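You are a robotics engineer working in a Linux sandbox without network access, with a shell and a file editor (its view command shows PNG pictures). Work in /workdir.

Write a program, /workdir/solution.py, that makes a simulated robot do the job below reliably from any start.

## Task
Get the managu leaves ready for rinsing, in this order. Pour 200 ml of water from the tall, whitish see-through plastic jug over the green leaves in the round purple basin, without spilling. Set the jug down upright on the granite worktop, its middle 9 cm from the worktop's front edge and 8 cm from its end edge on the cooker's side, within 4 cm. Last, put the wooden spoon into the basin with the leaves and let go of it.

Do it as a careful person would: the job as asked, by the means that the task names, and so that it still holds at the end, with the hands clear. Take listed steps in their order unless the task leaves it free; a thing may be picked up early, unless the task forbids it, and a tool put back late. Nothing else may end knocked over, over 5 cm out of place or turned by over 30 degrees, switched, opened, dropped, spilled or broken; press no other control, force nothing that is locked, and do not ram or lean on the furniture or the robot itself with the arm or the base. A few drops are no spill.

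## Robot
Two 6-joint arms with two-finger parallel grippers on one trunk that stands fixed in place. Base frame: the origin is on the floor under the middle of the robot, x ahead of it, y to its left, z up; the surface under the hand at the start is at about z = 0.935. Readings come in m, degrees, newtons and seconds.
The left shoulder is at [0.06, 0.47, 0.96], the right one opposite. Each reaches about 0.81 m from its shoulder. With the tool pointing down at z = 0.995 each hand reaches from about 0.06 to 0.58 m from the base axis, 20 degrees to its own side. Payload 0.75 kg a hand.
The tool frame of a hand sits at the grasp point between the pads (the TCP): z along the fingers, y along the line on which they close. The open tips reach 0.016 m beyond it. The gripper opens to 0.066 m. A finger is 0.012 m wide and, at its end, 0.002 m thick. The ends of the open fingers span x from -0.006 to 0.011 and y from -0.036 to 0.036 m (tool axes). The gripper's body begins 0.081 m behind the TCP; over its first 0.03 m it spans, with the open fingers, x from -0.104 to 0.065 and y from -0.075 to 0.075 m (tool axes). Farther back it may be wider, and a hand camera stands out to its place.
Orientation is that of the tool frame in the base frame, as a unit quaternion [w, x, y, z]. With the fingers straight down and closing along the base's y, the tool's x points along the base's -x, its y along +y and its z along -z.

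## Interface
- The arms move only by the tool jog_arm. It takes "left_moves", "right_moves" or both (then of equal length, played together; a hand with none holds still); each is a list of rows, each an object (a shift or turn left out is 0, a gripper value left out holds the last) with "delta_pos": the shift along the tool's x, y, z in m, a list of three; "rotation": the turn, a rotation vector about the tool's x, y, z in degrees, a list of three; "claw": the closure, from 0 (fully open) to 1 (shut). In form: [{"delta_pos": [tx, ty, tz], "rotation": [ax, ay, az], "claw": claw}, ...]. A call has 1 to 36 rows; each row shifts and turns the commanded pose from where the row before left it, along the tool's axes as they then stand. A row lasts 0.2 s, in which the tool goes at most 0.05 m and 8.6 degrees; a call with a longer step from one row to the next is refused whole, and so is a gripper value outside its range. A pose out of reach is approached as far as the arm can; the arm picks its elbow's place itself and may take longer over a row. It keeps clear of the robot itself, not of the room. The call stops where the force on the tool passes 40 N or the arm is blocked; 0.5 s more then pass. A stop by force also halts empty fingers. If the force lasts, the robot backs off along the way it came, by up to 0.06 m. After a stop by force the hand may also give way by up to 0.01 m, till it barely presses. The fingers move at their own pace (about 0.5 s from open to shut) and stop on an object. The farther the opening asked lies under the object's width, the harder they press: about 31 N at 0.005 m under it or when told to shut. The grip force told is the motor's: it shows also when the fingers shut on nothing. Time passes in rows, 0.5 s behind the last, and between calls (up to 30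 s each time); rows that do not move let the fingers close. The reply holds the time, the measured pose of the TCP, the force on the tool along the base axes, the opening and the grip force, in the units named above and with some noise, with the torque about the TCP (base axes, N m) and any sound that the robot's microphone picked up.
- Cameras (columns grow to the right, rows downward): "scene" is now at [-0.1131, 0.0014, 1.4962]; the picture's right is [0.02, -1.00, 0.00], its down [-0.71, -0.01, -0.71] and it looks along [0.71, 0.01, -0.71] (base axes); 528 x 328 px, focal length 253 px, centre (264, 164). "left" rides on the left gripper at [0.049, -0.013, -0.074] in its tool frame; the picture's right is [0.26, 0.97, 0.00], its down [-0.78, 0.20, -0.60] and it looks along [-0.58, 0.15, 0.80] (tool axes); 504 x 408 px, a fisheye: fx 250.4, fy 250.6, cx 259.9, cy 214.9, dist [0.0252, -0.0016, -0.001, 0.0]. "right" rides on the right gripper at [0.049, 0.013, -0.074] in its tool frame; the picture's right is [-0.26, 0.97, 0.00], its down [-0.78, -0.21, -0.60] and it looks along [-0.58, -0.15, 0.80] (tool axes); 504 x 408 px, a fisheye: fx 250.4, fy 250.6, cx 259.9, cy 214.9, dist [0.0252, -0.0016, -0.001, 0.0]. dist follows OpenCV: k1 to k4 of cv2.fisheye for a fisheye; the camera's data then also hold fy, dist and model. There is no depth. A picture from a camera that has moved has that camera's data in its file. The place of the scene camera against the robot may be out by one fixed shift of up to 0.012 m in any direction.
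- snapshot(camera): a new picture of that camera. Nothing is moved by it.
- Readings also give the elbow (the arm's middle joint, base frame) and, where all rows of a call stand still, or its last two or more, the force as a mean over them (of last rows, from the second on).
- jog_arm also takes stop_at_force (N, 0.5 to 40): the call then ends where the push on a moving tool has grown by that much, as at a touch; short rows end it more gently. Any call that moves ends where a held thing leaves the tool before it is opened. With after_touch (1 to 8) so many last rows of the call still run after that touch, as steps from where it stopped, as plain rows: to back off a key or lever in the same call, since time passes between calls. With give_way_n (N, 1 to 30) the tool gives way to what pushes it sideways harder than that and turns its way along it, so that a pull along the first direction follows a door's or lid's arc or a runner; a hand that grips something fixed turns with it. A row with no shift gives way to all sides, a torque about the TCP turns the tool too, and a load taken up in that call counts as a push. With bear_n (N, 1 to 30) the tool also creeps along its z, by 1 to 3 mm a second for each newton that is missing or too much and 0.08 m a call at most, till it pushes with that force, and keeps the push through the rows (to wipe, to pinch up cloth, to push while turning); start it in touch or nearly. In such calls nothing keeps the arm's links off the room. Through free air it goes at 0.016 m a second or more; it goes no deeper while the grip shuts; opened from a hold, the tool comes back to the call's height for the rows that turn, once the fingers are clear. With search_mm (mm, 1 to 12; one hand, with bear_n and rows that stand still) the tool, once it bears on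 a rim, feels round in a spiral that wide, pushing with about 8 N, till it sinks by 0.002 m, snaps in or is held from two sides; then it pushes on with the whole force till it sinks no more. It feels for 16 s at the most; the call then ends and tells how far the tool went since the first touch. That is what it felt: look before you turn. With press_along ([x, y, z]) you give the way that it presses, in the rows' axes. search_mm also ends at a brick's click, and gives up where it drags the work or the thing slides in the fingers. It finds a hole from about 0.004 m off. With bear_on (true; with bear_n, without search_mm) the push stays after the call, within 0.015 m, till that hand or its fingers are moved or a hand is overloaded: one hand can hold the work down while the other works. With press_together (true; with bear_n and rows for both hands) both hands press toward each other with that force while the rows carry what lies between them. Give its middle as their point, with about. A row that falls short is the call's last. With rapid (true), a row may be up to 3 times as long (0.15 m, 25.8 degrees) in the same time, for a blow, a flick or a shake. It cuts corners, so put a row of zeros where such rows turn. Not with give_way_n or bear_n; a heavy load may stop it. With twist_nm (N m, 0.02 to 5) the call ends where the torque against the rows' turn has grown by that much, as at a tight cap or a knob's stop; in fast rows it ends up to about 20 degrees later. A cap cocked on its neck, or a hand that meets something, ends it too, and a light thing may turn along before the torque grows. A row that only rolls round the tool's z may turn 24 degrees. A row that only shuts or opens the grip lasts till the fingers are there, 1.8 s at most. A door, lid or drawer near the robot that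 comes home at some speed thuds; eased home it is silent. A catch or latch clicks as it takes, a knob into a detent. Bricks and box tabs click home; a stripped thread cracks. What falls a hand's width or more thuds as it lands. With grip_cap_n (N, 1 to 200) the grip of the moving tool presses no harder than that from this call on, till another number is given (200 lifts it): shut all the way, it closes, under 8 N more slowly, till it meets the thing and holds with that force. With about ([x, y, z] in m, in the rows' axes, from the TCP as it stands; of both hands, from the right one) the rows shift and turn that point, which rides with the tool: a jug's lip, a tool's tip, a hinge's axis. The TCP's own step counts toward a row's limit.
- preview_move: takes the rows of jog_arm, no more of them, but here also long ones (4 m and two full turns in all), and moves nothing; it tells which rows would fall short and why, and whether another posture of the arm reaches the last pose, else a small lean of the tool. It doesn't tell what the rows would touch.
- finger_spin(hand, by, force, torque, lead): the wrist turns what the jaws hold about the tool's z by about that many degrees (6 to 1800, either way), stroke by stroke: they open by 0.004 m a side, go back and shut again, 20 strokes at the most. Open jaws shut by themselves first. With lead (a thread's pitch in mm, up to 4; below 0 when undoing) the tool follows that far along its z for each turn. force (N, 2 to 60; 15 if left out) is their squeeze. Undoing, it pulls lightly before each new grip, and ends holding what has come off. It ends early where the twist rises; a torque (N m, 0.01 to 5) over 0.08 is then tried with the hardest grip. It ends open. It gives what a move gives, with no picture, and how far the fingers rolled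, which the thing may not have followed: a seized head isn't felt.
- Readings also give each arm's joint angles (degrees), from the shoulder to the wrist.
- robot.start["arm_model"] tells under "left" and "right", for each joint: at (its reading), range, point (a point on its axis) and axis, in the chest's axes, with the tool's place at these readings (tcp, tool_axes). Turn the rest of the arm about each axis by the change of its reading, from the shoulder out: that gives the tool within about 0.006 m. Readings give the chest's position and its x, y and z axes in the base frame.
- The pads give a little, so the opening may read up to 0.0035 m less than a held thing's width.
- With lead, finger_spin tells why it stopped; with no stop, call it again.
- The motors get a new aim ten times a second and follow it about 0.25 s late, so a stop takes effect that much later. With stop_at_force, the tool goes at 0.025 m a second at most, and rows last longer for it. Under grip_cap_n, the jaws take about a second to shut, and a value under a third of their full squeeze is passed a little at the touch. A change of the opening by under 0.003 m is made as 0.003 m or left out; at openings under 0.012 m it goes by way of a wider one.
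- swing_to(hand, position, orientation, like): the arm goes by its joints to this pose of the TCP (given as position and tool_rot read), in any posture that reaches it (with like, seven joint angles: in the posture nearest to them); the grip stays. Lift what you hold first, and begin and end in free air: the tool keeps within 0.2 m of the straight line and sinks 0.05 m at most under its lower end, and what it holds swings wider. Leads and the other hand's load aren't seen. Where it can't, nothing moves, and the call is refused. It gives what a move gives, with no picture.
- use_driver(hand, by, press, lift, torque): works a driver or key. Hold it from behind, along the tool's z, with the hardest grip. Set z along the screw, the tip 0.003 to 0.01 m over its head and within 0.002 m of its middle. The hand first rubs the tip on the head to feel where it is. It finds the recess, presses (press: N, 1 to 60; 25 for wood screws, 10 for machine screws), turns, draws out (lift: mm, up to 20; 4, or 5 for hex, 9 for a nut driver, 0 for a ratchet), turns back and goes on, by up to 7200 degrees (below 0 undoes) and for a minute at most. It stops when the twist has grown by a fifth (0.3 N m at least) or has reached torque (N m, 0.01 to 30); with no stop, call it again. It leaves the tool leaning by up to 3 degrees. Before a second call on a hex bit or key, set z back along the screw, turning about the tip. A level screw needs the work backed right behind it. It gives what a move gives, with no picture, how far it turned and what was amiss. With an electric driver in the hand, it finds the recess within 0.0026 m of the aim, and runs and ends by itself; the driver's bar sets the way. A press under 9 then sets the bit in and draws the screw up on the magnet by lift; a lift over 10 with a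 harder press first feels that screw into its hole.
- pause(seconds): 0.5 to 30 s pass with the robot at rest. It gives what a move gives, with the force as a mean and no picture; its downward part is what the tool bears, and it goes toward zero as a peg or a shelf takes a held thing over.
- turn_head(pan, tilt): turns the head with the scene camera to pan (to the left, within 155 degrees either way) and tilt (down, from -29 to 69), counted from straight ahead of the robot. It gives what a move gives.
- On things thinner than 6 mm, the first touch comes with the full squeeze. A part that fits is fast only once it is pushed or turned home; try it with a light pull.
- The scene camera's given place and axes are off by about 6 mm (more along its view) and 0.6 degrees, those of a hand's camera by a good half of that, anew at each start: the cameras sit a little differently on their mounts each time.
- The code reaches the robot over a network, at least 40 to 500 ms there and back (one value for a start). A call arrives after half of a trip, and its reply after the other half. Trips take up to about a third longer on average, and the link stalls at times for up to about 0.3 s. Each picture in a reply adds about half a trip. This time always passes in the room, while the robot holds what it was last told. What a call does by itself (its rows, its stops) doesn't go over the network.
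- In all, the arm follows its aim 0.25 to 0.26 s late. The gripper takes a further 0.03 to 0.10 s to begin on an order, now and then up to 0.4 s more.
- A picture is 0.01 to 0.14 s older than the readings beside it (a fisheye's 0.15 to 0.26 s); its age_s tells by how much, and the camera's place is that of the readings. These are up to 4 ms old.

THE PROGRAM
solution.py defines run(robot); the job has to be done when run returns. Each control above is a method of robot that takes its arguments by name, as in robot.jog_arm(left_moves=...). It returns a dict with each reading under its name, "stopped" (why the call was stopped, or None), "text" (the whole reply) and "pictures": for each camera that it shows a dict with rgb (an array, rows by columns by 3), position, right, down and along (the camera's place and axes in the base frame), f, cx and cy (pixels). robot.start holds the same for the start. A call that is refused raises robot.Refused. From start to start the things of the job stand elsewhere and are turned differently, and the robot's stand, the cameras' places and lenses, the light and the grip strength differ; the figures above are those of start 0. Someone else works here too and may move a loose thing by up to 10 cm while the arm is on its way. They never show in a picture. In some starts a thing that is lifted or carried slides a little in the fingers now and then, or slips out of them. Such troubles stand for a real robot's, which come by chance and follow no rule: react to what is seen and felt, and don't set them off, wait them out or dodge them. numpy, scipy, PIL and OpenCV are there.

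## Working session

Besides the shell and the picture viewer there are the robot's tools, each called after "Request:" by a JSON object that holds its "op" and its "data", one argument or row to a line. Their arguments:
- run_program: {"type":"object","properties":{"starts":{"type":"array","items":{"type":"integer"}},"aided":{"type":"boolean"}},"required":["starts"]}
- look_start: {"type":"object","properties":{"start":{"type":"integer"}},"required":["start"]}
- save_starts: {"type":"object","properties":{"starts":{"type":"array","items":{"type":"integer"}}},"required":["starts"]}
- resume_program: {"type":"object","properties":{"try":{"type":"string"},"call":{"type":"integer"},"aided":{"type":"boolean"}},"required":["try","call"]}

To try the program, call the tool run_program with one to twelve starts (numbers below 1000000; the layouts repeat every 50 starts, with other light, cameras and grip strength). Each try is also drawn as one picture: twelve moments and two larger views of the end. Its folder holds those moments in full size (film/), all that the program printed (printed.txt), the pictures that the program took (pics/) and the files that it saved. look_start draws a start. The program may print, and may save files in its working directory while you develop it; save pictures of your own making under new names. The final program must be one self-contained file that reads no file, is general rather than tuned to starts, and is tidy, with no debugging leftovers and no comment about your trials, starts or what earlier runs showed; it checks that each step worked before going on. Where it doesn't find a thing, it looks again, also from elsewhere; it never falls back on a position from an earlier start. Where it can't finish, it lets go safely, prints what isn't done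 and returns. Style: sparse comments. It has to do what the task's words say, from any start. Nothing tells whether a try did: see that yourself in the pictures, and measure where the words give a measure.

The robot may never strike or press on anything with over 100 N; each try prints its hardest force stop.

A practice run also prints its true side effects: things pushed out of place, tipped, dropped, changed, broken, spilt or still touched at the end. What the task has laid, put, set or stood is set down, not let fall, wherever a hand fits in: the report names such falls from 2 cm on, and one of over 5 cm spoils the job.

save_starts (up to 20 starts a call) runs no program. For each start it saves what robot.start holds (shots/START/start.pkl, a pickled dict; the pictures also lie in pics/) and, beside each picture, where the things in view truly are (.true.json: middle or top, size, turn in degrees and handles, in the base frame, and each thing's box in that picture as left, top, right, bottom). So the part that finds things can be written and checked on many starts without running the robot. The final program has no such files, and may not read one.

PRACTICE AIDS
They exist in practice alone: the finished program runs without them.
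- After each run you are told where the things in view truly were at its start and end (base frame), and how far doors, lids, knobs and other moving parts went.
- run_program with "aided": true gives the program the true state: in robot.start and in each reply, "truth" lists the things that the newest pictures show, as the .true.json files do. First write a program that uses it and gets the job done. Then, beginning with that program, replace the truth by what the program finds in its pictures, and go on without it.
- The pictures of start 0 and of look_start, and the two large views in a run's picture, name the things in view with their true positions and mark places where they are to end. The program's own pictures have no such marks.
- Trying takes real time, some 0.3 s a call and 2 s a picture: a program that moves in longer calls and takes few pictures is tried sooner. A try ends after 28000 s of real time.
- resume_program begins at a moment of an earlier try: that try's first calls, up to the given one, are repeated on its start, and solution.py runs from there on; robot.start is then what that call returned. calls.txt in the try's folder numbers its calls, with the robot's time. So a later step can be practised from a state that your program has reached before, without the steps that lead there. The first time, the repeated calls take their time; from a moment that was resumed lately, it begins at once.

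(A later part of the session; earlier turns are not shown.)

```bash
cd /workdir; cat src/e_arm.py src/f_plan.py
```

```text
# ---------------------------------------------------------------- keeping clear

FULL_OPENING = 0.066
FINGER = np.array([[0.016, -0.005, 0.006, 0.003], [-0.008, -0.009, 0.01, 0.014],
                   [-0.032, -0.016, 0.017, 0.034], [-0.062, -0.022, 0.022, 0.04]])
HAND = np.concatenate([grid([-0.035, 0, 0.035], np.linspace(-0.075, 0.075, 7), [-0.081, -0.11]),
                       grid([0.045, 0.068], [-0.03, 0, 0.03], [-0.062, -0.1]),
                       grid([-0.075, -0.105, -0.13], [-0.028, 0, 0.028], [-0.09, -0.125, -0.16]),
                       grid([-0.045, 0, 0.045], [-0.045, 0, 0.045], [-0.14, -0.19, -0.24])])


def finger_points(opening, side):
    return np.array([[x, side * (opening / 2 + y), z] for z, *xs, thick in FINGER for x in xs for y in (0, thick)])


def hand_points(opening):
    """Points on the hand; without its fingers if opening is None."""
    return HAND if opening is None else np.concatenate([HAND, finger_points(opening, 1), finger_points(opening, -1)])


def ring_gap(points, middle, inner, outer, height):
    away = np.hypot(points[..., 0] - middle[0], points[..., 1] - middle[1])
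    side, above = np.maximum(inner - away, away - outer), points[..., 2] - TOP - height
    return np.where((side > 0) & (above > 0), np.hypot(side, above), np.maximum(side, above))


def cloud_gap(points, cloud):
    return cKDTree(cloud.reshape(-1, 3)).query(points, distance_upper_bound=0.12)[0] - 0.025


class Room:
    """Where the things of the job are, and how far points are from them and from the other things."""

    LOW_CLUTTER, BACK_CLUTTER, TALL_CLUTTER = 0.085, 0.16, 0.26

    def __init__(self):
        self.corner = self.basin = self.jug = self.spoon = self.free = None
        self.jug_doubt = 0.0

    def basin_gap(self, points):
        return ring_gap(points, self.basin, -1, BASIN_RIM, BASIN_HEIGHT)

    def jug_gap(self, points):
        points = apply(inv(self.jug), points) + TOP * UP
        parts = [(0, 0.115 + self.jug_doubt)] if self.jug_doubt else [(0, 0.063), (0.06, 0.02), (-0.075, 0.015), (-0.1, 0.015)]
        return np.min([ring_gap(points, (x, 0), -1, r, JUG_HEIGHT) for x, r in parts], 0)

    def kitchen_gap(self, points):
        """To the wall, and to what stands along the back and at the far end of the worktop."""
        x, y, z = np.moveaxis(points - self.corner, -1, 0)
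        back = np.maximum(np.maximum(0.32 - x, y + 0.22), z - self.BACK_CLUTTER)
        far = np.maximum(np.maximum(0.25 - x, y + 0.86), z - self.TALL_CLUTTER)
        return np.minimum(np.minimum(back, far), 0.55 - x)

    def gap(self, points):
        """For a hand on its way."""
        gap = np.minimum(self.kitchen_gap(points), points[..., 2] - TOP - self.LOW_CLUTTER)
        return np.min([gap, self.basin_gap(points), self.jug_gap(points)], 0)

    def gap_without_jug(self, points):
        gap = np.minimum(self.kitchen_gap(points), points[..., 2] - TOP - 0.06)
        return np.minimum(gap, self.basin_gap(points))

    def map_free(self, views):
        """Note how far each place on the worktop is from where something other than the spoon may stand."""
        places = grid(PLAN_X, PLAN_Y, [TOP]).reshape(len(PLAN_X), len(PLAN_Y), 3)
        x, y, _ = np.moveaxis(apply(inv(self.spoon), places), -1, 0)
        free = cv2.blur(granite_map(views), (7, 7)) > 0.3
        free |= (np.abs(y) < 0.035) & (np.abs(x) < SPOON_LENGTH / 2 + 0.015)
        free |= (places[..., 0] < self.corner[0] + 0.02) | (self.basin_gap(places) < 0)
        free = cv2.morphologyEx(free.astype(np.uint8), cv2.MORPH_CLOSE, np.ones((15, 15), np.uint8))
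        self.free = cv2.distanceTransform(free, cv2.DIST_L2, 5) * PLAN_STEP

    def gap_at_spoon(self, points):
        """The hand may go down to the bare worktop, and into the basin."""
        cells = np.nan_to_num((points[..., :2] - [PLAN_X[0], PLAN_Y[0]]) / PLAN_STEP)
        free = self.free[tuple(np.moveaxis(np.clip(cells, 0, np.array(self.free.shape) - 1).astype(int), -1, 0))]
        clutter = np.maximum(np.minimum(points[..., 2] - TOP - self.LOW_CLUTTER, self.kitchen_gap(points)), free - 0.002)
        wall = ring_gap(points, self.basin, BASIN_RIM - 0.02, BASIN_RIM, BASIN_HEIGHT)
        leaves = ring_gap(points, self.basin, -1, BASIN_RIM, LEAVES_HEIGHT - 0.02)
        return np.min([clutter, wall, leaves, self.jug_gap(points)], 0)


# ---------------------------------------------------------------- an arm

class Arm:
    def __init__(self, robot, side, room):
        self.robot, self.side, self.room, self.partner = robot, side, room, None
        self.note(robot.start)
        self.home = self.q
        self.calibration = Calibration(side, self.told, View(robot.start["pictures"][side]).told)

    def note(self, reply):
        w, *xyz = reply[self.side + "_tool_rot"]
        self.told = pose(reply[self.side + "_position"], Rotation.from_quat([*xyz, w]).as_matrix())
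        self.q = inverse(self.side, self.told)
        self.opening = reply[self.side + "_opening"]
        self.force = np.array(reply[self.side + "_ft_force"])
        return reply.get("stopped")

    @property
    def tool(self):
        return self.calibration.tool(self.q)

    def jog(self, rows, **options):
        return self.note(self.robot.jog_arm(**{self.side + "_moves": rows}, **options))

    def grip(self, opening, **options):
        self.jog([{"claw": 1 - opening / FULL_OPENING}] * 3, **options)

    def follow(self, path, step=0.035, turn=7.0, rest=0):
        """Go along these joint readings."""
        path = np.concatenate([[self.q], path])
        if not np.abs(np.diff(path, axis=0)).max() < 90:
            raise Trouble(f"the {self.side} hand cannot reach that far")
        path = np.concatenate([np.linspace(path[:-1], path[1:], 4, endpoint=False, axis=1).reshape(-1, 6), path[-1:]])
        T = forward(self.side, path)
        cost = np.max([np.linalg.norm(np.diff(T[:, :3, 3], axis=0), axis=1) / step,
                       np.linalg.norm(rotvec(T[1:, :3, :3] @ np.swapaxes(T[:-1, :3, :3], 1, 2)), axis=1) / turn,
                       np.abs(np.diff(path, axis=0)).max(1) / (2 * turn)], 0)
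        way = np.concatenate([[0], np.cumsum(cost + 1e-9)])
        count = int(way[-1]) + 1 + 2 * (way[-1] > 2)
        speed = np.minimum(np.minimum(np.arange(1, count + 1), np.arange(count, 0, -1)), 3)
        marks = np.cumsum(speed) / speed.sum() * way[-1]
        poses = forward(self.side, np.stack([np.interp(marks, way, joint) for joint in path.T], -1))
        parts = np.array_split(np.arange(count), 1 + (count - 1) // (34 - rest))
        for part in parts:
            steps = inv(np.concatenate([[T[0] if part[0] == 0 else poses[part[0] - 1]], poses[part[:-1]]])) @ poses[part]
            rows = [{"delta_pos": S[:3, 3].tolist(), "rotation": rotvec(S[:3, :3]).tolist()} for S in steps]
            stopped = self.jog(rows + [{}] * rest * (part is parts[-1]))
            if stopped:
                raise Trouble(f"the {self.side} hand was stopped: {stopped}")

    def line(self, *poses):
        """Joint readings along straight lines from here through these poses."""
        return self.calibration.readings(np.concatenate([between(A, B) for A, B in zip((self.tool,) + poses, poses)]))

    def move(self, *poses, **pace):
        self.follow(self.line(*poses), **pace)

    def settle(self, T, near=0.0015, tries=3):
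        """The joints are soft: go on asking for what is missing."""
        for _ in range(tries):
            error = inv(T) @ self.tool
            if np.linalg.norm(error[:3, 3]) < near and np.linalg.norm(rotvec(error[:3, :3])) < near * 600:
                break
            self.move(T, step=0.008, turn=2)

    def body(self, q, opening=FULL_OPENING):
        """Points on the hand and round the forearm."""
        _, elbow, wrist = links(self.side, q)
        forearm = [np.linspace(elbow, wrist, 6, axis=-2) + 0.045 * way for way in np.concatenate([np.eye(3), -np.eye(3)])]
        return np.concatenate([apply(self.calibration.tool(q), hand_points(opening))] + forearm, -2)

    def free_air(self, points):
        return np.minimum(self.room.gap(points), cloud_gap(points, self.partner.body(self.partner.q)))

    def clearance(self, q, gap=None, opening=FULL_OPENING):
        """The least distance of the hand and the forearm from things, for each set of joint readings."""
        batches = np.array_split(q.reshape(-1, 6), 1 + q.size // 6000)
        return np.concatenate([(gap or self.free_air)(self.body(b, opening)).min(-1) for b in batches]).reshape(q.shape[:-1])

    def ease(self, poses, gap, opening=FULL_OPENING, ample=15):
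        """For each path of tool poses, its room to the joints' ends and to things: 1 is ample, under 0 is none."""
        q = self.calibration.readings(poses)
        ease = np.array(joint_margin(q).min(-1) / ample - 2 * np.any(np.abs(np.diff(q, axis=-2)) > 90, (-1, -2)))
        ease[ease > 0] = np.minimum(ease[ease > 0], self.clearance(q[ease > 0], gap, opening).min(-1) / 0.025)
        return np.minimum(ease, 1)

    def route(self, goal, clearance=None, margin=0.03):
        """A way through free air to these joint readings, or None."""
        clearance = clearance or self.clearance
        need = min(margin, clearance(np.array([self.q, goal])).min() - 0.003)
        chance = np.random.default_rng(0)
        t = np.linspace(0, 1, 13)[1:, None]
        for spread in (0, 0.25, 0.5, 1, 1.5, 2):
            count = 80 if spread else 1
            detour = spread * ([0, -12, -12, 0, 0, 0] + chance.normal(size=(count, 1, 6)) * [8, 8, 10, 12, 12, 0])
            vias = self.q + chance.uniform(0, 0.3, (count, 2, 1)) * [[1], [-1]] * (goal - self.q) + [[0], [1]] * (goal - self.q)
            stops = np.concatenate([np.tile(self.q, (count, 1, 1)), vias + detour, np.tile(goal, (count, 1, 1))], 1)
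            paths = (stops[:, :-1, None] + t * np.diff(stops, axis=1)[:, :, None]).reshape(count, -1, 6)
            paths = paths[joint_margin(paths).min(1) > min(3, joint_margin(self.q) - 1)]
            if len(paths):
                gaps = clearance(paths).min(1)
                if gaps.max() >= need:
                    return paths[np.argmax(np.minimum(gaps, 2 * margin))]

    def travel(self, goal, clearance=None, check=None, **pace):
        """Go through free air to these joint readings; check is called every few centimetres."""
        path = self.route(goal, clearance)
        if path is None:
            raise Trouble(f"there is no free way for the {self.side} hand")
        length = np.cumsum(np.linalg.norm(np.diff(self.body(path), axis=0), axis=-1).max(1))
        for part in np.split(path, np.unique(np.searchsorted(length[:-1], np.arange(0.1, length[-1] - 0.03, 0.1)) + 1)) if check else [path]:
            self.follow(part, **pace)
            if check:
                check()

    def hooded(self, view):
        """The view in its true place, without what the fingers hide."""
        tool = self.calibration.place(view).T @ inv(self.calibration.seat())
        view.hide([apply(tool, finger_points(self.opening, side)) for side in (1, -1)])
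        return view

    def look(self, calibrate=False):
        view = self.hooded(View(self.robot.snapshot(camera=self.side)["pictures"][self.side]))
        if calibrate:
            self.calibration.add(view)
        return view

    def viewpoints(self, target, eyes, above=(12, 26)):
        """Joint readings that put the camera at one of the eyes, with the target above the fingers."""
        turns = np.array([rz(roll) @ rx(-angle) for roll in range(0, 360, 20) for angle in above])
        cameras = pose(eyes[:, None], frame(target - eyes, np.array([0.6, 0.8, 0]))[:, None] @ turns).reshape(-1, 4, 4)
        q = self.calibration.readings(cameras @ inv(self.calibration.seat()))
        q = q[joint_margin(q) > 10]
        return q[self.clearance(q) > 0.04]

    def watch(self, points, eyes, avoid=None):
        """Go where the camera, at one of the eyes and rather a high one, has all these points in sight."""
        lens = self.hooded(View(self.robot.start["pictures"][self.side]))
        spare = cv2.distanceTransform(lens.seen, cv2.DIST_L2, 5)
        q = self.viewpoints(points.mean(0), eyes, (10, 20, 26, 32))
        if avoid is not None:
            q = q[cloud_gap(self.body(q), avoid).min(-1) > 0.02]
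        cameras = self.calibration.tool(q) @ self.calibration.seat()
        sight = np.minimum(lens.sample(spare, lens.project(apply(lens.T @ inv(cameras), points))), 20)
        worth = sight.min(1) + 2 * sight.mean(1) + np.minimum(joint_margin(q), 20) / 2 - np.abs(q - self.q).sum(1) / 60
        self.visit(q[np.argsort(-worth - 60 * cameras[:, 2, 3])])

    def visit(self, choices):
        """Go to the first of these joint readings to which there is a free way."""
        goal = next((q for q in choices[:10] if self.clearance(q) > 0.03 and self.route(q) is not None), None)
        if goal is None:
            raise Trouble(f"the {self.side} hand finds no place to look from")
        self.travel(goal, rest=3)

    def survey(self, target, eyes, count):
        """Pictures of the target with the wrist bent in ways as different as may be."""
        q = self.viewpoints(target, eyes)
        for _ in range(count):
            used = np.array(self.calibration.joints + [self.home])
            fresh = np.linalg.norm((q[:, None] - used) * [2, 1, 1, 1, 1.3, 0.5], axis=-1).min(1)
            self.visit(q[np.argsort(np.abs(q - self.q).max(1) * 0.15 - np.minimum(fresh, 70))])
            yield self.look(calibrate=True)


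# ---------------------------------------------------------------- planning

JUG_POINTS = np.concatenate([ring(jug_radius(z), z, np.arange(0, 360, 20.0)) for z in np.arange(0, 0.2, 0.035)]
                            + [rim_points(np.arange(0, 360, 20.0)), handle_line(8) - [0.006, 0, 0]])
SPOON_POINTS = grid(np.linspace(-0.15, 0.15, 9), [0], [-0.008])
HANDLE_OPENING, RIM_OPENING, SPOON_OPENING = 0.038, 0.036, 0.032
HOVER, STAND_OFF, LAST_TILT = 0.025, 0.08, 88


def backed(T, by):
    return T @ pose(np.multiply.outer(by, -UP))


def coming_in(T, by=STAND_OFF):
    """The poses on the last stretch to each pose T."""
    return backed(T[..., None, :, :], np.array([by, by / 2, 0]))


def handle_grip(lean):
    """In the jug's frame: one finger between handle and wall, pointing along the wall and down by lean."""
    z = rx(-lean)[:, 1]
    return pose(np.array([-0.106, 0, 0.16]) + 0.003 * z, frame(z, -UP))


def rim_grip(angle, lean, flip):
    depth = JUG_HEIGHT - 0.012
    wall = pose(ring(jug_radius(depth) - JUG_WALL / 2, depth, 0.0)[0], ry(np.degrees(JUG_FLARE)))
    return pose(np.zeros(3), rz(angle)) @ wall @ pose(np.zeros(3), rx(180 + lean) @ rz(90 + flip))


def spoon_grips():
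    """Grips across the spoon's handle, in its frame, with the tips at the worktop, and how well each is liked."""
    along, lean, roll, flip = grid(np.arange(-0.11, 0.04, 0.02), range(-50, 51, 10), (0, -14, 14), (0, 180)).T
    R = rx(roll) @ ry(180 - lean) @ rz(flip)
    tips = np.stack([along, 0 * along, 0.004 * np.abs(np.sin(np.radians(lean))) - SPOON_AXIS], -1)
    return pose(tips - 0.016 * R[..., 2], R), 1 - (lean / 120) ** 2 - 12 * (along - 0.02) ** 2 - np.abs(roll) / 60


def pouring(spot, bearing, tilt):
    """The jug on its way from upright beside the basin to pouring, with its lip over spot."""
    back = np.interp(tilt, [0, 30, 50, 65], [0.125, 0.08, 0.035, 0])
    height = np.interp(tilt, [0, 30, 50, 65], [JUG_HEIGHT + HOVER, 0.225, 0.205, 0.185])
    lip = spot - np.multiply.outer(back, heading(bearing)) + np.multiply.outer(height, UP)
    return pose(lip, rz(bearing) @ ry(tilt)) @ pose(-LIP)


def lying(basin, bearing, roll):
    """The spoon with its bowl on the leaves and its handle on the basin's rim."""
    run, rise = 0.21, BASIN_HEIGHT - LEAVES_HEIGHT
    R = rz(bearing) @ ry(np.degrees(np.arctan2(rise, run))) @ rx(roll)
    rim = basin - (BASIN_RIM - 0.01) * heading(bearing) + (BASIN_HEIGHT + SPOON_AXIS) * UP
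    return pose(rim + (np.hypot(run, rise) + 0.015 - SPOON_LENGTH / 2) * R[..., 0], R)


def jug_ease(room, jugs):
    points = apply(jugs, JUG_POINTS)
    return np.minimum(room.basin_gap(points), room.kitchen_gap(points)).min((-1, -2)) / 0.02


def plan_pour(arm, room, grip):
    """The ease of the best way to pour with this grip, the spot under the lip, and the bearing."""
    best = (-9, None, None)
    for bearing, short, aside in itertools.product(range(-140, -59, 8), (0.035, 0.06), (0, 0.02, 0.04)):
        spot = room.basin - short * heading(bearing) - aside * heading(bearing + 90)
        jugs = pouring(spot, bearing, np.linspace(0, LAST_TILT, 12))
        ease = min(arm.ease(jugs @ grip, room.gap_without_jug, 0.02), jug_ease(room, jugs))
        ease *= 1 - abs(bearing + 100) / 300 - 6 * (short - 0.035 + aside)
        best = max(best, (ease, spot, bearing), key=lambda plan: plan[0])
    return best


def taking_ease(arm, room, jugs, grip):
    """The ease of coming to standing jugs with this grip and of lifting them."""
    T = jugs @ grip
    way = np.concatenate([coming_in(T), shifted(T, UP * 0.04)[..., None, :, :]], -3)
    return arm.ease(way, room.gap_without_jug, HANDLE_OPENING)


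def plan_carry(arm, room, start, ends, grip):
    """The ease of the best way to carry the jug from start to one of the ends, and its poses.

    Where the wrist would pass through straight, the hand rises or dips its fingers on the way."""
    t = (1 - np.cos(np.linspace(0, np.pi, 25)[:, None])) / 2
    swerve, rise, dip, delay = grid((0, 0.05), (0, 0.03, 0.06, 0.1, 0.15), range(0, 25, 6), (0.6, 1, 2, 3, 5)).T[..., None, None]
    arch = np.minimum(1.3 * np.sin(np.pi * t ** delay), 1)
    best, held = (-np.inf, None, None), start @ grip
    at_start = min(arm.ease(held[None], room.gap_without_jug, 0.02, 8), jug_ease(room, start[None]))
    for end in sorted(ends, key=lambda end: -np.trace(end[:3, :3] @ start[:3, :3].T)):
        if best[0] > 0.85:
            break
        outward = unit(((start[:3, 3] + end[:3, 3]) / 2 - room.basin) * [1, 1, 0])
        turn = rotvec(end[:3, :3] @ start[:3, :3].T)
        hands = pose(start[:3, 3] + t * (end - start)[:3, 3] + arch * (swerve * outward + rise * UP), rot(t * turn) @ start[:3, :3]) @ grip
        hands[..., :3, :3] = hands[..., :3, :3] @ ry((arch * dip)[..., 0])
        ease = np.minimum(arm.ease(hands, room.gap_without_jug, 0.02, 8), jug_ease(room, hands @ inv(grip)))
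        worth = ease - np.abs(ease) * (swerve + 2 * rise + 0.015 * dip + 0.001 * abs(turn[2])).ravel()
        best = max(best, (worth.max(), ease[np.argmax(worth)], hands[np.argmax(worth)]), key=lambda plan: plan[0])
    return best[1] - min(at_start - 0.2, 0), best[2] @ inv(grip)


def plan_turn(arm, room, places, worth):
    """A grip on the rim and a way to shift the jug to one of the places; worth rates jugs that stand there."""
    yaw = azimuth(room.jug[:3, 0])
    choices = grid(range(len(places)), np.arange(-190, 191, 10))
    t = np.linspace(0, 1, 13)
    lines = room.jug[:3, 3] + t[:, None] * (places[choices[:, 0].astype(int), None] - room.jug[:3, 3])
    paths = pose(lines + HOVER * UP, rz(yaw + t * choices[:, 1:]))
    spare = max(1 - jug_ease(room, room.jug[None]), 0)
    value = np.minimum(worth(shifted(paths[:, -1], -HOVER * UP)), jug_ease(room, paths) + spare)
    value -= np.abs(choices[:, 1]) / 600 + np.linalg.norm(lines[:, -1] - lines[:, 0], axis=1) / 2
    angle, lean, flip = grid([a for a in range(45, 316, 15) if abs(a - 180) > 20], range(-45, 46, 15), (0, 180)).T
    grips = rim_grip(angle, lean, flip)
    fit = np.minimum(arm.ease(coming_in(room.jug @ grips, 0.06), room.gap, None), 1 - (lean / 70) ** 2)
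    grips, fit = grips[fit > 0.2], fit[fit > 0.2]
    best = (0, None, None)
    for k in np.argsort(-value)[:60]:
        if value[k] <= best[0] or not len(grips):
            break
        way = np.concatenate([paths[k] @ grips[:, None], coming_in(shifted(paths[k, -1], -HOVER * UP) @ grips, 0.06)], 1)
        ease = value[k] * np.maximum(np.minimum(arm.ease(way, room.gap_without_jug, 0.02), fit), 0) ** 0.5
        best = max(best, (ease.max(), grips[np.argmax(ease)], paths[k]), key=lambda plan: plan[0])
    return best


def laying_ease(arm, room, grips):
    """For each grip on the spoon, the ease of the best way to lay it into the basin, and the spoon's pose there."""
    bearing, roll = grid(range(0, 360, 12), (0, -18, 18, -36, 36)).T
    spoons = lying(room.basin, bearing, roll)
    T = spoons @ grips[:, None]
    way = np.stack([T, backed(T, 0.05), shifted(T, UP * 0.035)], 2)
    handle_end = apply(spoons, heading(180) * SPOON_LENGTH / 2)
    ease = np.minimum(room.kitchen_gap(handle_end), room.jug_gap(handle_end)) / 0.03
    ease = np.minimum(arm.ease(way, room.gap_at_spoon, SPOON_OPENING), ease) * (1 - (roll / 60) ** 2)
    ease *= 1 - np.abs(wrap(bearing - azimuth(room.spoon[:3, 0]))) / 600
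    return ease.max(1), spoons[np.argmax(ease, 1)]


def picking_ease(arm, room, spoon, grips):
    T = spoon @ grips
    return arm.ease(np.stack([T, backed(T, 0.06), shifted(T, UP * 0.03)], -3), room.gap_at_spoon, SPOON_OPENING)


def plan_spoon(arm, room):
    """A grip on the spoon, and a better place on the worktop if it cannot go into the basin from where it lies."""
    grips, liking = spoon_grips()
    picking = picking_ease(arm, room, room.spoon, grips) * liking
    laying = laying_ease(arm, room, grips)[0] * liking
    direct = np.minimum(picking, laying) + 0.1 * np.maximum(picking, laying) * (np.minimum(picking, laying) > 0)
    best = (direct.max() + 0.2, grips[np.argmax(direct)], None)
    if direct.max() < 0.5:
        first, second = np.argsort(-picking)[:80], np.argsort(-laying)[:60]
        for x, y, turn in grid(np.arange(0.14, 0.23, 0.04), np.arange(-0.09, 0.1, 0.03), (-30, -15, 0, 15, 30, 180)):
            spoon = pose([room.corner[0] + x, room.spoon[1, 3] + y, TOP + SPOON_AXIS], rz(turn))
            if room.gap_at_spoon(apply(spoon, SPOON_POINTS)).min() > 0.025:
                there = np.minimum(picking[first], picking_ease(arm, room, spoon, grips[first]))
                onward = np.minimum(laying[second], picking_ease(arm, room, spoon, grips[second]) * liking[second])
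                best = max(best, (min(there.max(), onward.max()), grips[first[np.argmax(there)]], spoon), key=lambda plan: plan[0])
    return best[1:] if best[0] > 0.25 else (None, None)
```

```bash
cd /workdir; cat src/g_job.py
```

```text
# ---------------------------------------------------------------- the job

WATER = 200.0
GOAL = np.array([0.09, -0.08, 0.0])
LEANS = (0, 8, 16)
ATTEMPTS = 5


def eyes_round(middle, radii, heights, bearings=range(0, 360, 30)):
    radius, height, bearing = grid(radii, heights, bearings).T
    return middle + ring(radius, height, bearing)


def apart(a, b):
    return np.linalg.norm((a - b)[:2])


def tipped(jug, point, angle):
    """The jug tipped further by this angle about one of its points."""
    hinge = pose(apply(jug, point), rz(azimuth(jug[:3, 2])))
    return hinge @ pose(np.zeros(3), ry(angle)) @ inv(hinge) @ jug


class Job:
    """The left hand handles the jug while the right one watches; the right one handles the spoon."""

    def __init__(self, robot):
        self.robot, self.room = robot, Room()
        self.left, self.right = Arm(robot, "left", self.room), Arm(robot, "right", self.room)
        self.left.partner, self.right.partner = self.right, self.left
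        self.scene_error = np.zeros(3)
        self.jug_grip = self.spoon_grip = None
        self.full, self.poured = None, 0.0
        self.jug_measured = self.at_jug = self.at_spoon = False

    # ---- looking

    def scene(self, find, what):
        """What find makes of the scene camera's picture; the head is turned until it makes something of it."""
        for head in (None, (18, 48), (-18, 48), (0, 34), (0, 45)):
            if head:
                self.robot.turn_head(pan=head[0], tilt=head[1])
            found = find(View(self.robot.snapshot(camera="scene")["pictures"]["scene"]))
            if found is not None:
                return found
        raise Trouble(f"{what} is not in sight")

    def search(self, find, what, arm, near):
        """As scene; if that fails, a hand looks from above."""
        try:
            return self.scene(find, what)
        except Trouble:
            for view in arm.survey(near, eyes_round(near, (0.05, 0.15, 0.25), (0.34, 0.42)), 4):
                found = find(view)
                if found is not None:
                    return found
            raise

    def see_basin(self, view=None):
        """Note where the basin is, and tell how far it has moved; a hand's picture corrects the scene camera."""
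        room = self.room
        seen = self.scene(find_basin, "the basin")
        close = view and find_basin(view)
        if close is not None and apart(close, seen) < 0.05:
            self.scene_error = seen - close
        before, room.basin = room.basin, seen - self.scene_error
        return apart(before, room.basin)

    def check_basin(self):
        before = self.room.basin
        if self.see_basin() > 0.015:
            raise Trouble("the basin was moved")
        self.room.basin = before

    def look_round(self):
        """Rough places of the things from the scene camera, then both hands' calibration and the exact corner."""
        def find(view):
            found = find_basin(view), spot_jug(view), find_corner([view])
            return None if any(thing is None for thing in found) else found

        left, room = self.left, self.room
        room.basin, place, room.corner = self.scene(find, "the basin, the jug or the worktop's edge")
        room.jug, room.jug_doubt = pose(place), 0.03
        beside = np.array([room.corner[0] + 0.16, room.basin[1] - 0.24, TOP])
        list(self.right.survey(beside, eyes_round(beside, (0.05, 0.15), (0.24, 0.32)), 5))
        self.measure_jug(6)
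        corner = find_corner(left.calibration.views)
        for _ in range(3):
            if corner is not None and abs(corner[0] - room.corner[0]) < 0.06:
                room.corner = corner
            edges = room.corner + [[0, 0, 0], [0.15, 0, 0], [0, -0.2, 0], [-0.04, 0.06, 0]]
            left.watch(edges, eyes_round(room.corner + [0.01, -0.01, 0], [0.01], (0.33, 0.37), (0, 180)))
            corner = find_corner([left.look(calibrate=True)])
            if corner is not None and apart(corner, room.corner) < 0.025:
                room.corner = corner
                return
        raise Trouble("the worktop's corner is not in sight")

    def measure_jug(self, count=3):
        """The left camera measures the standing jug, and the right one is set to watch it."""
        left, room = self.left, self.room
        views, watched = [], None
        for _ in range(6):
            place, room.jug_doubt = room.jug[:3, 3], 0.08
            if watched is None or apart(watched, place) > 0.04:
                self.watch_jug(room.jug)
                watched = place
            views += left.survey(place + 0.12 * UP, eyes_round(place, (0.08, 0.16, 0.24), (0.32, 0.37, 0.42)), count)
            jug, count = find_jug(views, place)
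            if jug is None:
                left.travel(left.home)
                room.jug = pose(self.search(spot_jug, "the jug", left, room.corner + [0.18, -0.1, 0]))
                continue
            room.jug = jug
            if count == 0:
                seen = self.see_standing(0.07)
                if seen is not None:
                    self.right.calibration.align(seen[:3, 3], jug[:3, 3])
                    room.jug_doubt, self.jug_measured = 0.0, True
                    return
                watched, count = None, 1
        raise Trouble("the jug does not stand in sight")

    def watch_jug(self, jug):
        eyes = eyes_round(jug[:3, 3], (0.32, 0.38, 0.44), (0.28, 0.34, 0.4), range(-140, -69, 10))
        self.right.watch(apply(jug, JUG_POINTS[::3] * [1.3, 1.3, 1.15]), eyes)

    def see_standing(self, within):
        """The standing jug as the right camera sees it, or None if it is not within that distance of its known place."""
        view = self.right.look()
        place = spot_jug(view, self.room.jug[:3, 3], within)
        if place is not None:
            jug, shares = fit_standing([view], pose(place, self.room.jug[:3, :3]))
            return jug if shares[0] > 0.35 else None

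    def check_jug(self):
        jug = self.see_standing(0.015)
        if jug is None or apart(jug[:3, 3], self.room.jug[:3, 3]) > 0.007:
            raise Trouble("the jug is not where it was")

    @property
    def held(self):
        return self.left.tool @ inv(self.jug_grip)

    def note_held(self, jug):
        self.jug_grip, self.room.jug = inv(jug) @ self.left.tool, jug

    def see_held(self):
        """Note how the jug now sits in the hand; tells whether it was seen."""
        self.check_hold()
        for jug, share in find_held(self.right.look(), self.held):
            if share > 0.62:
                self.note_held(jug)
                return True
        return False

    def check_hold(self):
        if not 0.007 < self.left.opening < 0.026:
            raise Trouble("the jug's handle is not between the fingers")

    # ---- taking the jug

    def goal(self):
        goal = self.room.corner + GOAL
        return goal + unit(goal - self.room.basin) * np.clip(0.225 - apart(goal, self.room.basin), 0, 0.02)

    def goal_poses(self):
        """The jug at its goal, turned in many ways."""
        return pose(self.goal(), rz(np.arange(-200.0, 0.0, 10.0))) @ pose(-JUG_MIDDLE)

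    def rate_grips(self):
        """A function that tells, for standing jugs, the ease of the whole job with each grip; and the best it can be."""
        left, room = self.left, self.room
        grips = [handle_grip(lean) for lean in LEANS]
        onward = [taking_ease(left, room, self.goal_poses(), grip).max() for grip in grips]
        if self.poured < WATER - 10:
            onward = np.minimum(onward, [plan_pour(left, room, grip)[0] for grip in grips])

        def rate(jugs):
            ease = np.array([np.minimum(taking_ease(left, room, jugs, grip), limit) for grip, limit in zip(grips, onward)])
            wrist_turns_over = np.array([left.calibration.readings(jugs @ grip)[:, 3] > 0 for grip in grips])
            return ease * np.where(wrist_turns_over, np.array([[0.65], [0.85], [1]]), np.array([[0.9], [1], [0.9]]))

        return rate, max(onward)

    def close_in(self, take, opening, stand_off):
        """Bring the left hand to this grip on the standing jug, and shut it."""
        left = self.left
        left.grip(opening)
        left.travel(left.calibration.readings(backed(take, stand_off)), check=self.check_jug)
        left.settle(backed(take, stand_off), 0.003)
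        self.at_jug, self.jug_measured = True, False
        left.move(backed(take, 0.038), step=0.012)
        left.settle(backed(take, 0.038))
        self.check_jug()
        left.move(take, step=0.01)
        left.settle(take, 0.002, 2)
        left.grip(0)

    def leave_jug(self):
        left = self.left
        left.grip(0.034)
        self.jug_grip = None
        for _ in range(2):
            left.move(backed(left.tool, 0.04), step=0.012)
        self.at_jug = False
        left.grip(FULL_OPENING)

    def turn_jug(self, rate):
        """Take the jug by its rim and stand it so that its handle can be taken."""
        left, room = self.left, self.room
        here, goal = room.jug[:3, 3] * [1, 1, 0] + TOP * UP, self.goal()
        places = np.array([here, (here + goal) / 2, goal, goal + [0.06, 0, 0], goal + [0.12, 0, 0]])
        places = places[np.all((places - room.corner)[:, :2] * [1, -1] > 0.062, 1)]
        ease, grip, path = plan_turn(left, room, places, lambda jugs: rate(jugs).max(0))
        if ease < 0.1:
            raise Trouble("the jug cannot be turned to the hand")
        self.close_in(room.jug @ grip, RIM_OPENING, 0.06)
        grip = inv(room.jug) @ left.tool
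        left.move(path[0] @ grip, step=0.006)
        try:
            left.move(*(path[1:] @ grip), step=0.012, turn=4)
        finally:
            room.jug = left.tool @ inv(grip)
            left.move(shifted(left.tool, (TOP - 0.002 - room.jug[2, 3]) * UP), step=0.005, rest=2)
            room.jug[2, 3] = TOP
        self.leave_jug()

    def take_jug(self):
        """Hold the jug by its handle, a little above the worktop."""
        left, room = self.left, self.room
        for turns in range(3):
            if not self.jug_measured:
                self.measure_jug()
            self.see_basin(self.right.look())
            rate, top = self.rate_grips()
            ease = rate(room.jug[None])[:, 0]
            if ease.max() > (0.5, 0.25, -99)[turns] * top:
                break
            self.turn_jug(rate)
        if ease.max() < 0.05:
            raise Trouble("the jug's handle is out of reach")
        self.close_in(room.jug @ handle_grip(LEANS[np.argmax(ease)]), HANDLE_OPENING, STAND_OFF)
        self.check_hold()
        self.jug_grip = inv(room.jug) @ left.tool
        left.move(shifted(left.tool, (HOVER + 0.015) * UP), step=0.006, rest=3)
        if not self.see_held():
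            raise Trouble("the jug does not show in the hand")

    def carry(self, ends):
        ease, path = plan_carry(self.left, self.room, self.held, ends, self.jug_grip)
        if ease < 0.05:
            raise Trouble("there is no free way for the jug")
        self.left.move(*(path[1:] @ self.jug_grip), step=0.012, turn=3, rest=2)
        self.room.jug = self.held
        return path[-1]

    # ---- pouring

    def tip(self, spot, bearing, to, **pace):
        """Tip the jug along its way, from the tilt that it has to this one."""
        now = tilt_of(self.held)
        self.left.move(*(pouring(spot, bearing, np.linspace(now, to, 2 + int(abs(to - now) / 5))[1:]) @ self.jug_grip), **pace)

    def tip_back(self):
        """End the flow by raising the spout."""
        left, room = self.left, self.room
        angles = np.linspace(0, min(50 - tilt_of(self.held), 0), 7)[1:]
        ways = [np.array([tipped(self.held, pivot, a) for a in angles]) for pivot in np.linspace(0.8 * LIP, JUG_FOOT * heading(0), 4)]
        way = max(ways, key=lambda jugs: min(left.ease(jugs @ self.jug_grip, room.gap_without_jug, 0.02), jug_ease(room, jugs) / 2))
        left.move(*(way @ self.jug_grip), step=0.015, turn=3, rest=5)
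        self.room.jug = self.held

    def see_water(self, volumes):
        """The millilitres in the tilted jug."""
        self.check_hold()
        for _ in range(3):
            view = self.right.look()
            for jug, _ in find_held(view, self.held):
                jug, volume, share = read_water(view, jug, volumes[volumes > 0])
                if share > 0.68:
                    self.note_held(jug)
                    return volume
            self.robot.pause(seconds=1)
        raise Trouble("the water in the jug cannot be seen")

    def gauge_water(self, spot, bearing):
        """Tip the jug nearly as far as it keeps its water, and tell how much that is."""
        readings, volumes, tilt = [], np.arange(10, 650, 12), 65
        for _ in range(8):
            self.tip(spot, bearing, tilt, step=0.008, turn=1.5, rest=8)
            self.check_basin()
            volume = self.see_water(volumes)
            if tilt_of(self.held) > 62:
                readings.append(volume)
                volumes = volume + np.arange(-60, 61, 10)
            if len(readings) >= 4 and np.ptp(readings[-4:]) < 30:
                return np.mean(readings[-4:])
            onset = tilt_to_keep(volume)
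            tilt = max(min((tilt_of(self.held) + onset) / 2, onset - 2), 65)
        raise Trouble("the water in the jug cannot be measured")

    def pour(self):
        left, room = self.left, self.room
        if self.jug_grip is None:
            self.take_jug()
        self.see_basin()
        ease, spot, bearing = plan_pour(left, room, self.jug_grip)
        if ease < 0.05:
            raise Trouble("the basin is out of reach")
        jugs = pouring(spot, bearing, np.array([65.0, 75.0, 85.0]))
        eyes = eyes_round(apply(jugs[0], LIP), (0.14, 0.17, 0.2), (0.16, 0.19), bearing + np.arange(-16, 17, 8))
        mouth = apply(jugs, rim_points(np.arange(0, 360, 20.0))).reshape(-1, 3)
        self.right.watch(mouth, eyes, left.body(left.calibration.readings(jugs @ self.jug_grip)))
        self.carry(pouring(spot, bearing, np.array([tilt_of(self.held) * (tilt_of(self.held) > 20)])))
        for tilt in (20, 38, 52):
            if tilt > tilt_of(self.held):
                self.check_basin()
                self.tip(spot, bearing, tilt, step=0.012, turn=2.5, rest=4)
                self.see_held()
        volume = self.gauge_water(spot, bearing)
        self.full = self.full or volume
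        for _ in range(30):
            self.poured = self.full - volume
            if self.poured > WATER - 4:
                return self.tip_back()
            self.check_basin()
            portion = min(0.6 * (WATER - self.poured) + 3, 45)
            turn = tilt_to_keep(volume - portion) - tilt_to_keep(max(capacity(self.held) - 15, volume))
            if tilt_of(self.held) > LAST_TILT:
                break
            left.move(tipped(self.held, LIP, np.clip(turn, 0.15, 2.5)) @ self.jug_grip, step=0.004, turn=0.4, rest=18)
            volume = self.see_water(volume + np.arange(-100, 21, 10))
        raise Trouble("no more water comes out of the jug")

    # ---- setting the jug down

    def set_jug_down(self):
        left, room = self.left, self.room
        self.see_basin()
        goals = self.goal_poses()
        ease = taking_ease(left, room, goals, self.jug_grip)
        goal = shifted(self.carry(shifted(goals[ease > min(0.8, ease.max() - 0.1)], HOVER * UP)), -HOVER * UP)
        self.watch_jug(goal)
        for height in (0.016, 0.01, -0.001):
            if not self.see_held():
                raise Trouble("the jug does not show in the hand")
            goal[:3, :3] = rz(azimuth(self.held[:3, 0]))
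            left.move(shifted(goal, height * UP) @ self.jug_grip, step=0.004, turn=1, rest=3)
        self.see_held()
        if self.held[2, 3] > TOP + 0.008:
            left.move(shifted(left.tool, (TOP - self.held[2, 3]) * UP), step=0.004, rest=3)
        room.jug = goal
        self.leave_jug()

    def jug_in_place(self):
        if not self.jug_measured:
            self.measure_jug()
        return apart(apply(self.room.jug, JUG_MIDDLE), self.goal()) < 0.02

    def place_jug(self):
        if self.jug_grip is None and not self.jug_in_place():
            self.take_jug()
        if self.jug_grip is not None:
            self.set_jug_down()
        if not self.jug_in_place():
            raise Trouble("the jug does not stand at its place")
        self.left.travel(self.left.home)

    # ---- the spoon

    def measure_spoon(self):
        right, room = self.right, self.room
        room.spoon = self.search(lambda view: find_spoon(view, room.corner), "the spoon", right, room.basin + [0, -0.22, 0])
        right.grip(FULL_OPENING)
        right.watch(room.basin + ring(BASIN_RIM, BASIN_HEIGHT, np.arange(0, 360, 30.0)),
                    eyes_round(room.basin, (0.2, 0.28), (0.3, 0.36)))
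        self.see_basin(right.look(calibrate=True))
        middle = room.spoon[:3, 3]
        views = list(right.survey(middle, eyes_round(middle, (0.05, 0.12), (0.22, 0.3)), 2))
        right.watch(apply(room.spoon, SPOON_POINTS), eyes_round(middle, (0.01, 0.08, 0.15), (0.24, 0.3)))
        views.append(right.look(calibrate=True))
        spoon = find_spoon(views[-1], room.corner)
        if spoon is None:
            raise Trouble("the spoon is not where it was")
        room.spoon = spoon
        room.map_free(views)

    def spoon_clearance(self, q):
        """With the spoon in the hand, which is to stay over the worktop."""
        right, room = self.right, self.room
        points = apply(right.calibration.tool(q) @ inv(self.spoon_grip), SPOON_POINTS)
        gap = np.minimum(room.gap_at_spoon(points), points[..., 2] - TOP).min(-1)
        return np.min([gap, points[..., 0].mean(-1) - room.corner[0], right.clearance(q, room.gap_at_spoon, 0.015)], 0)

    def low_clearance(self, q):
        return self.right.clearance(q, self.room.gap_at_spoon, SPOON_OPENING)

    def holds_spoon(self):
        return 0.005 < self.right.opening < 0.02

    def take_spoon(self, grip):
        right, room = self.right, self.room
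        right.grip(SPOON_OPENING)
        right.travel(right.calibration.readings(backed(room.spoon @ grip, 0.06)), self.low_clearance)
        self.at_spoon = True
        for before in (0.05, 0.02):
            right.settle(backed(room.spoon @ grip, before), 0.002)
            spoon = find_spoon(right.look(), room.corner, room.spoon)
            if spoon is None:
                raise Trouble("the spoon is not where it was")
            room.spoon = spoon
        take = room.spoon @ grip
        for _ in range(3):
            right.move(shifted(take, -0.003 * UP), step=0.005, rest=2)
            if right.tool[2, 3] < take[2, 3] + 0.002 + SPOON_OPENING / 2 * abs(take[2, 1]):
                break
        right.grip(0)
        right.move(shifted(take, 0.04 * UP), step=0.008, rest=1)
        if not self.holds_spoon():
            raise Trouble("the fingers missed the spoon")
        self.spoon_grip = grip

    def lay_spoon(self, spoon):
        right = self.right
        there = spoon @ self.spoon_grip
        right.travel(right.calibration.readings(shifted(there, 0.035 * UP)), self.spoon_clearance, step=0.02, turn=5)
        right.settle(shifted(there, 0.02 * UP), 0.002)
        self.check_basin()
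        if not self.holds_spoon():
            raise Trouble("the spoon slipped out of the fingers")
        right.move(shifted(there, -0.003 * UP), step=0.005, rest=3)
        self.leave_spoon()

    def leave_spoon(self):
        right = self.right
        right.grip(0.026)
        self.spoon_grip = None
        right.move(backed(right.tool, 0.05), step=0.01)
        self.at_spoon = False
        right.travel(right.home, self.low_clearance)

    def spoon_in_basin(self):
        return self.scene(lambda view: find_spoon(view, self.room.corner) is None and wood_in_basin(view, self.room.basin) > 4e-4, "the basin")

    def put_spoon_in(self):
        right, room = self.right, self.room
        if self.spoon_grip is None:
            right.travel(right.home)
        for _ in range(4):
            if self.spoon_grip is None:
                if self.spoon_in_basin():
                    return
                self.measure_spoon()
                grip, better = plan_spoon(right, room)
                if grip is None:
                    raise Trouble("the spoon is out of reach")
                self.take_spoon(grip)
            else:
                better = None
            self.see_basin()
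            ease, spoons = laying_ease(right, room, self.spoon_grip[None])
            self.lay_spoon(better if better is not None else spoons[0] if ease[0] > 0.05 else room.spoon)
        raise Trouble("the spoon does not stay in the basin")

    # ---- when a step fails

    def recover(self):
        """End any flow, and draw back a hand that holds nothing."""
        if self.jug_grip is not None:
            self.left.grip(0)
            if 0.007 < self.left.opening < 0.026:
                self.tip_back()
            else:
                self.room.jug = pose(self.held[:3, 3] * [1, 1, 0] + TOP * UP)
                self.leave_jug()
        elif self.at_jug:
            self.leave_jug()
        self.jug_measured = False
        if self.at_spoon and (self.spoon_grip is None or not self.holds_spoon()):
            self.leave_spoon()

    def let_go(self):
        """Put down what is still held."""
        if self.jug_grip is not None:
            self.set_jug_down()
        if self.spoon_grip is not None:
            self.lay_spoon(self.room.spoon)


def run(robot):
    job = Job(robot)

    def attempt(step, times):
        for _ in range(times):
            try:
                step()
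                return True
            except (Trouble, robot.Refused) as trouble:
                print(f"Setback: {trouble}.")
                if step != job.recover:
                    attempt(job.recover, 2)
        return False

    steps = [(job.look_round, "find the things"), (job.pour, "pour 200 ml of water over the leaves"),
             (job.place_jug, "set the jug down at its place"), (job.put_spoon_in, "put the spoon into the basin")]
    for k, (step, _) in enumerate(steps):
        if not attempt(step, ATTEMPTS):
            attempt(job.let_go, 3)
            print(f"Not done: {'; '.join(name for _, name in steps[k:])}. About {job.poured:.0f} ml were poured.")
            return
    print(f"Done: about {job.poured:.0f} ml poured, the jug at its place, the spoon in the basin.")
```

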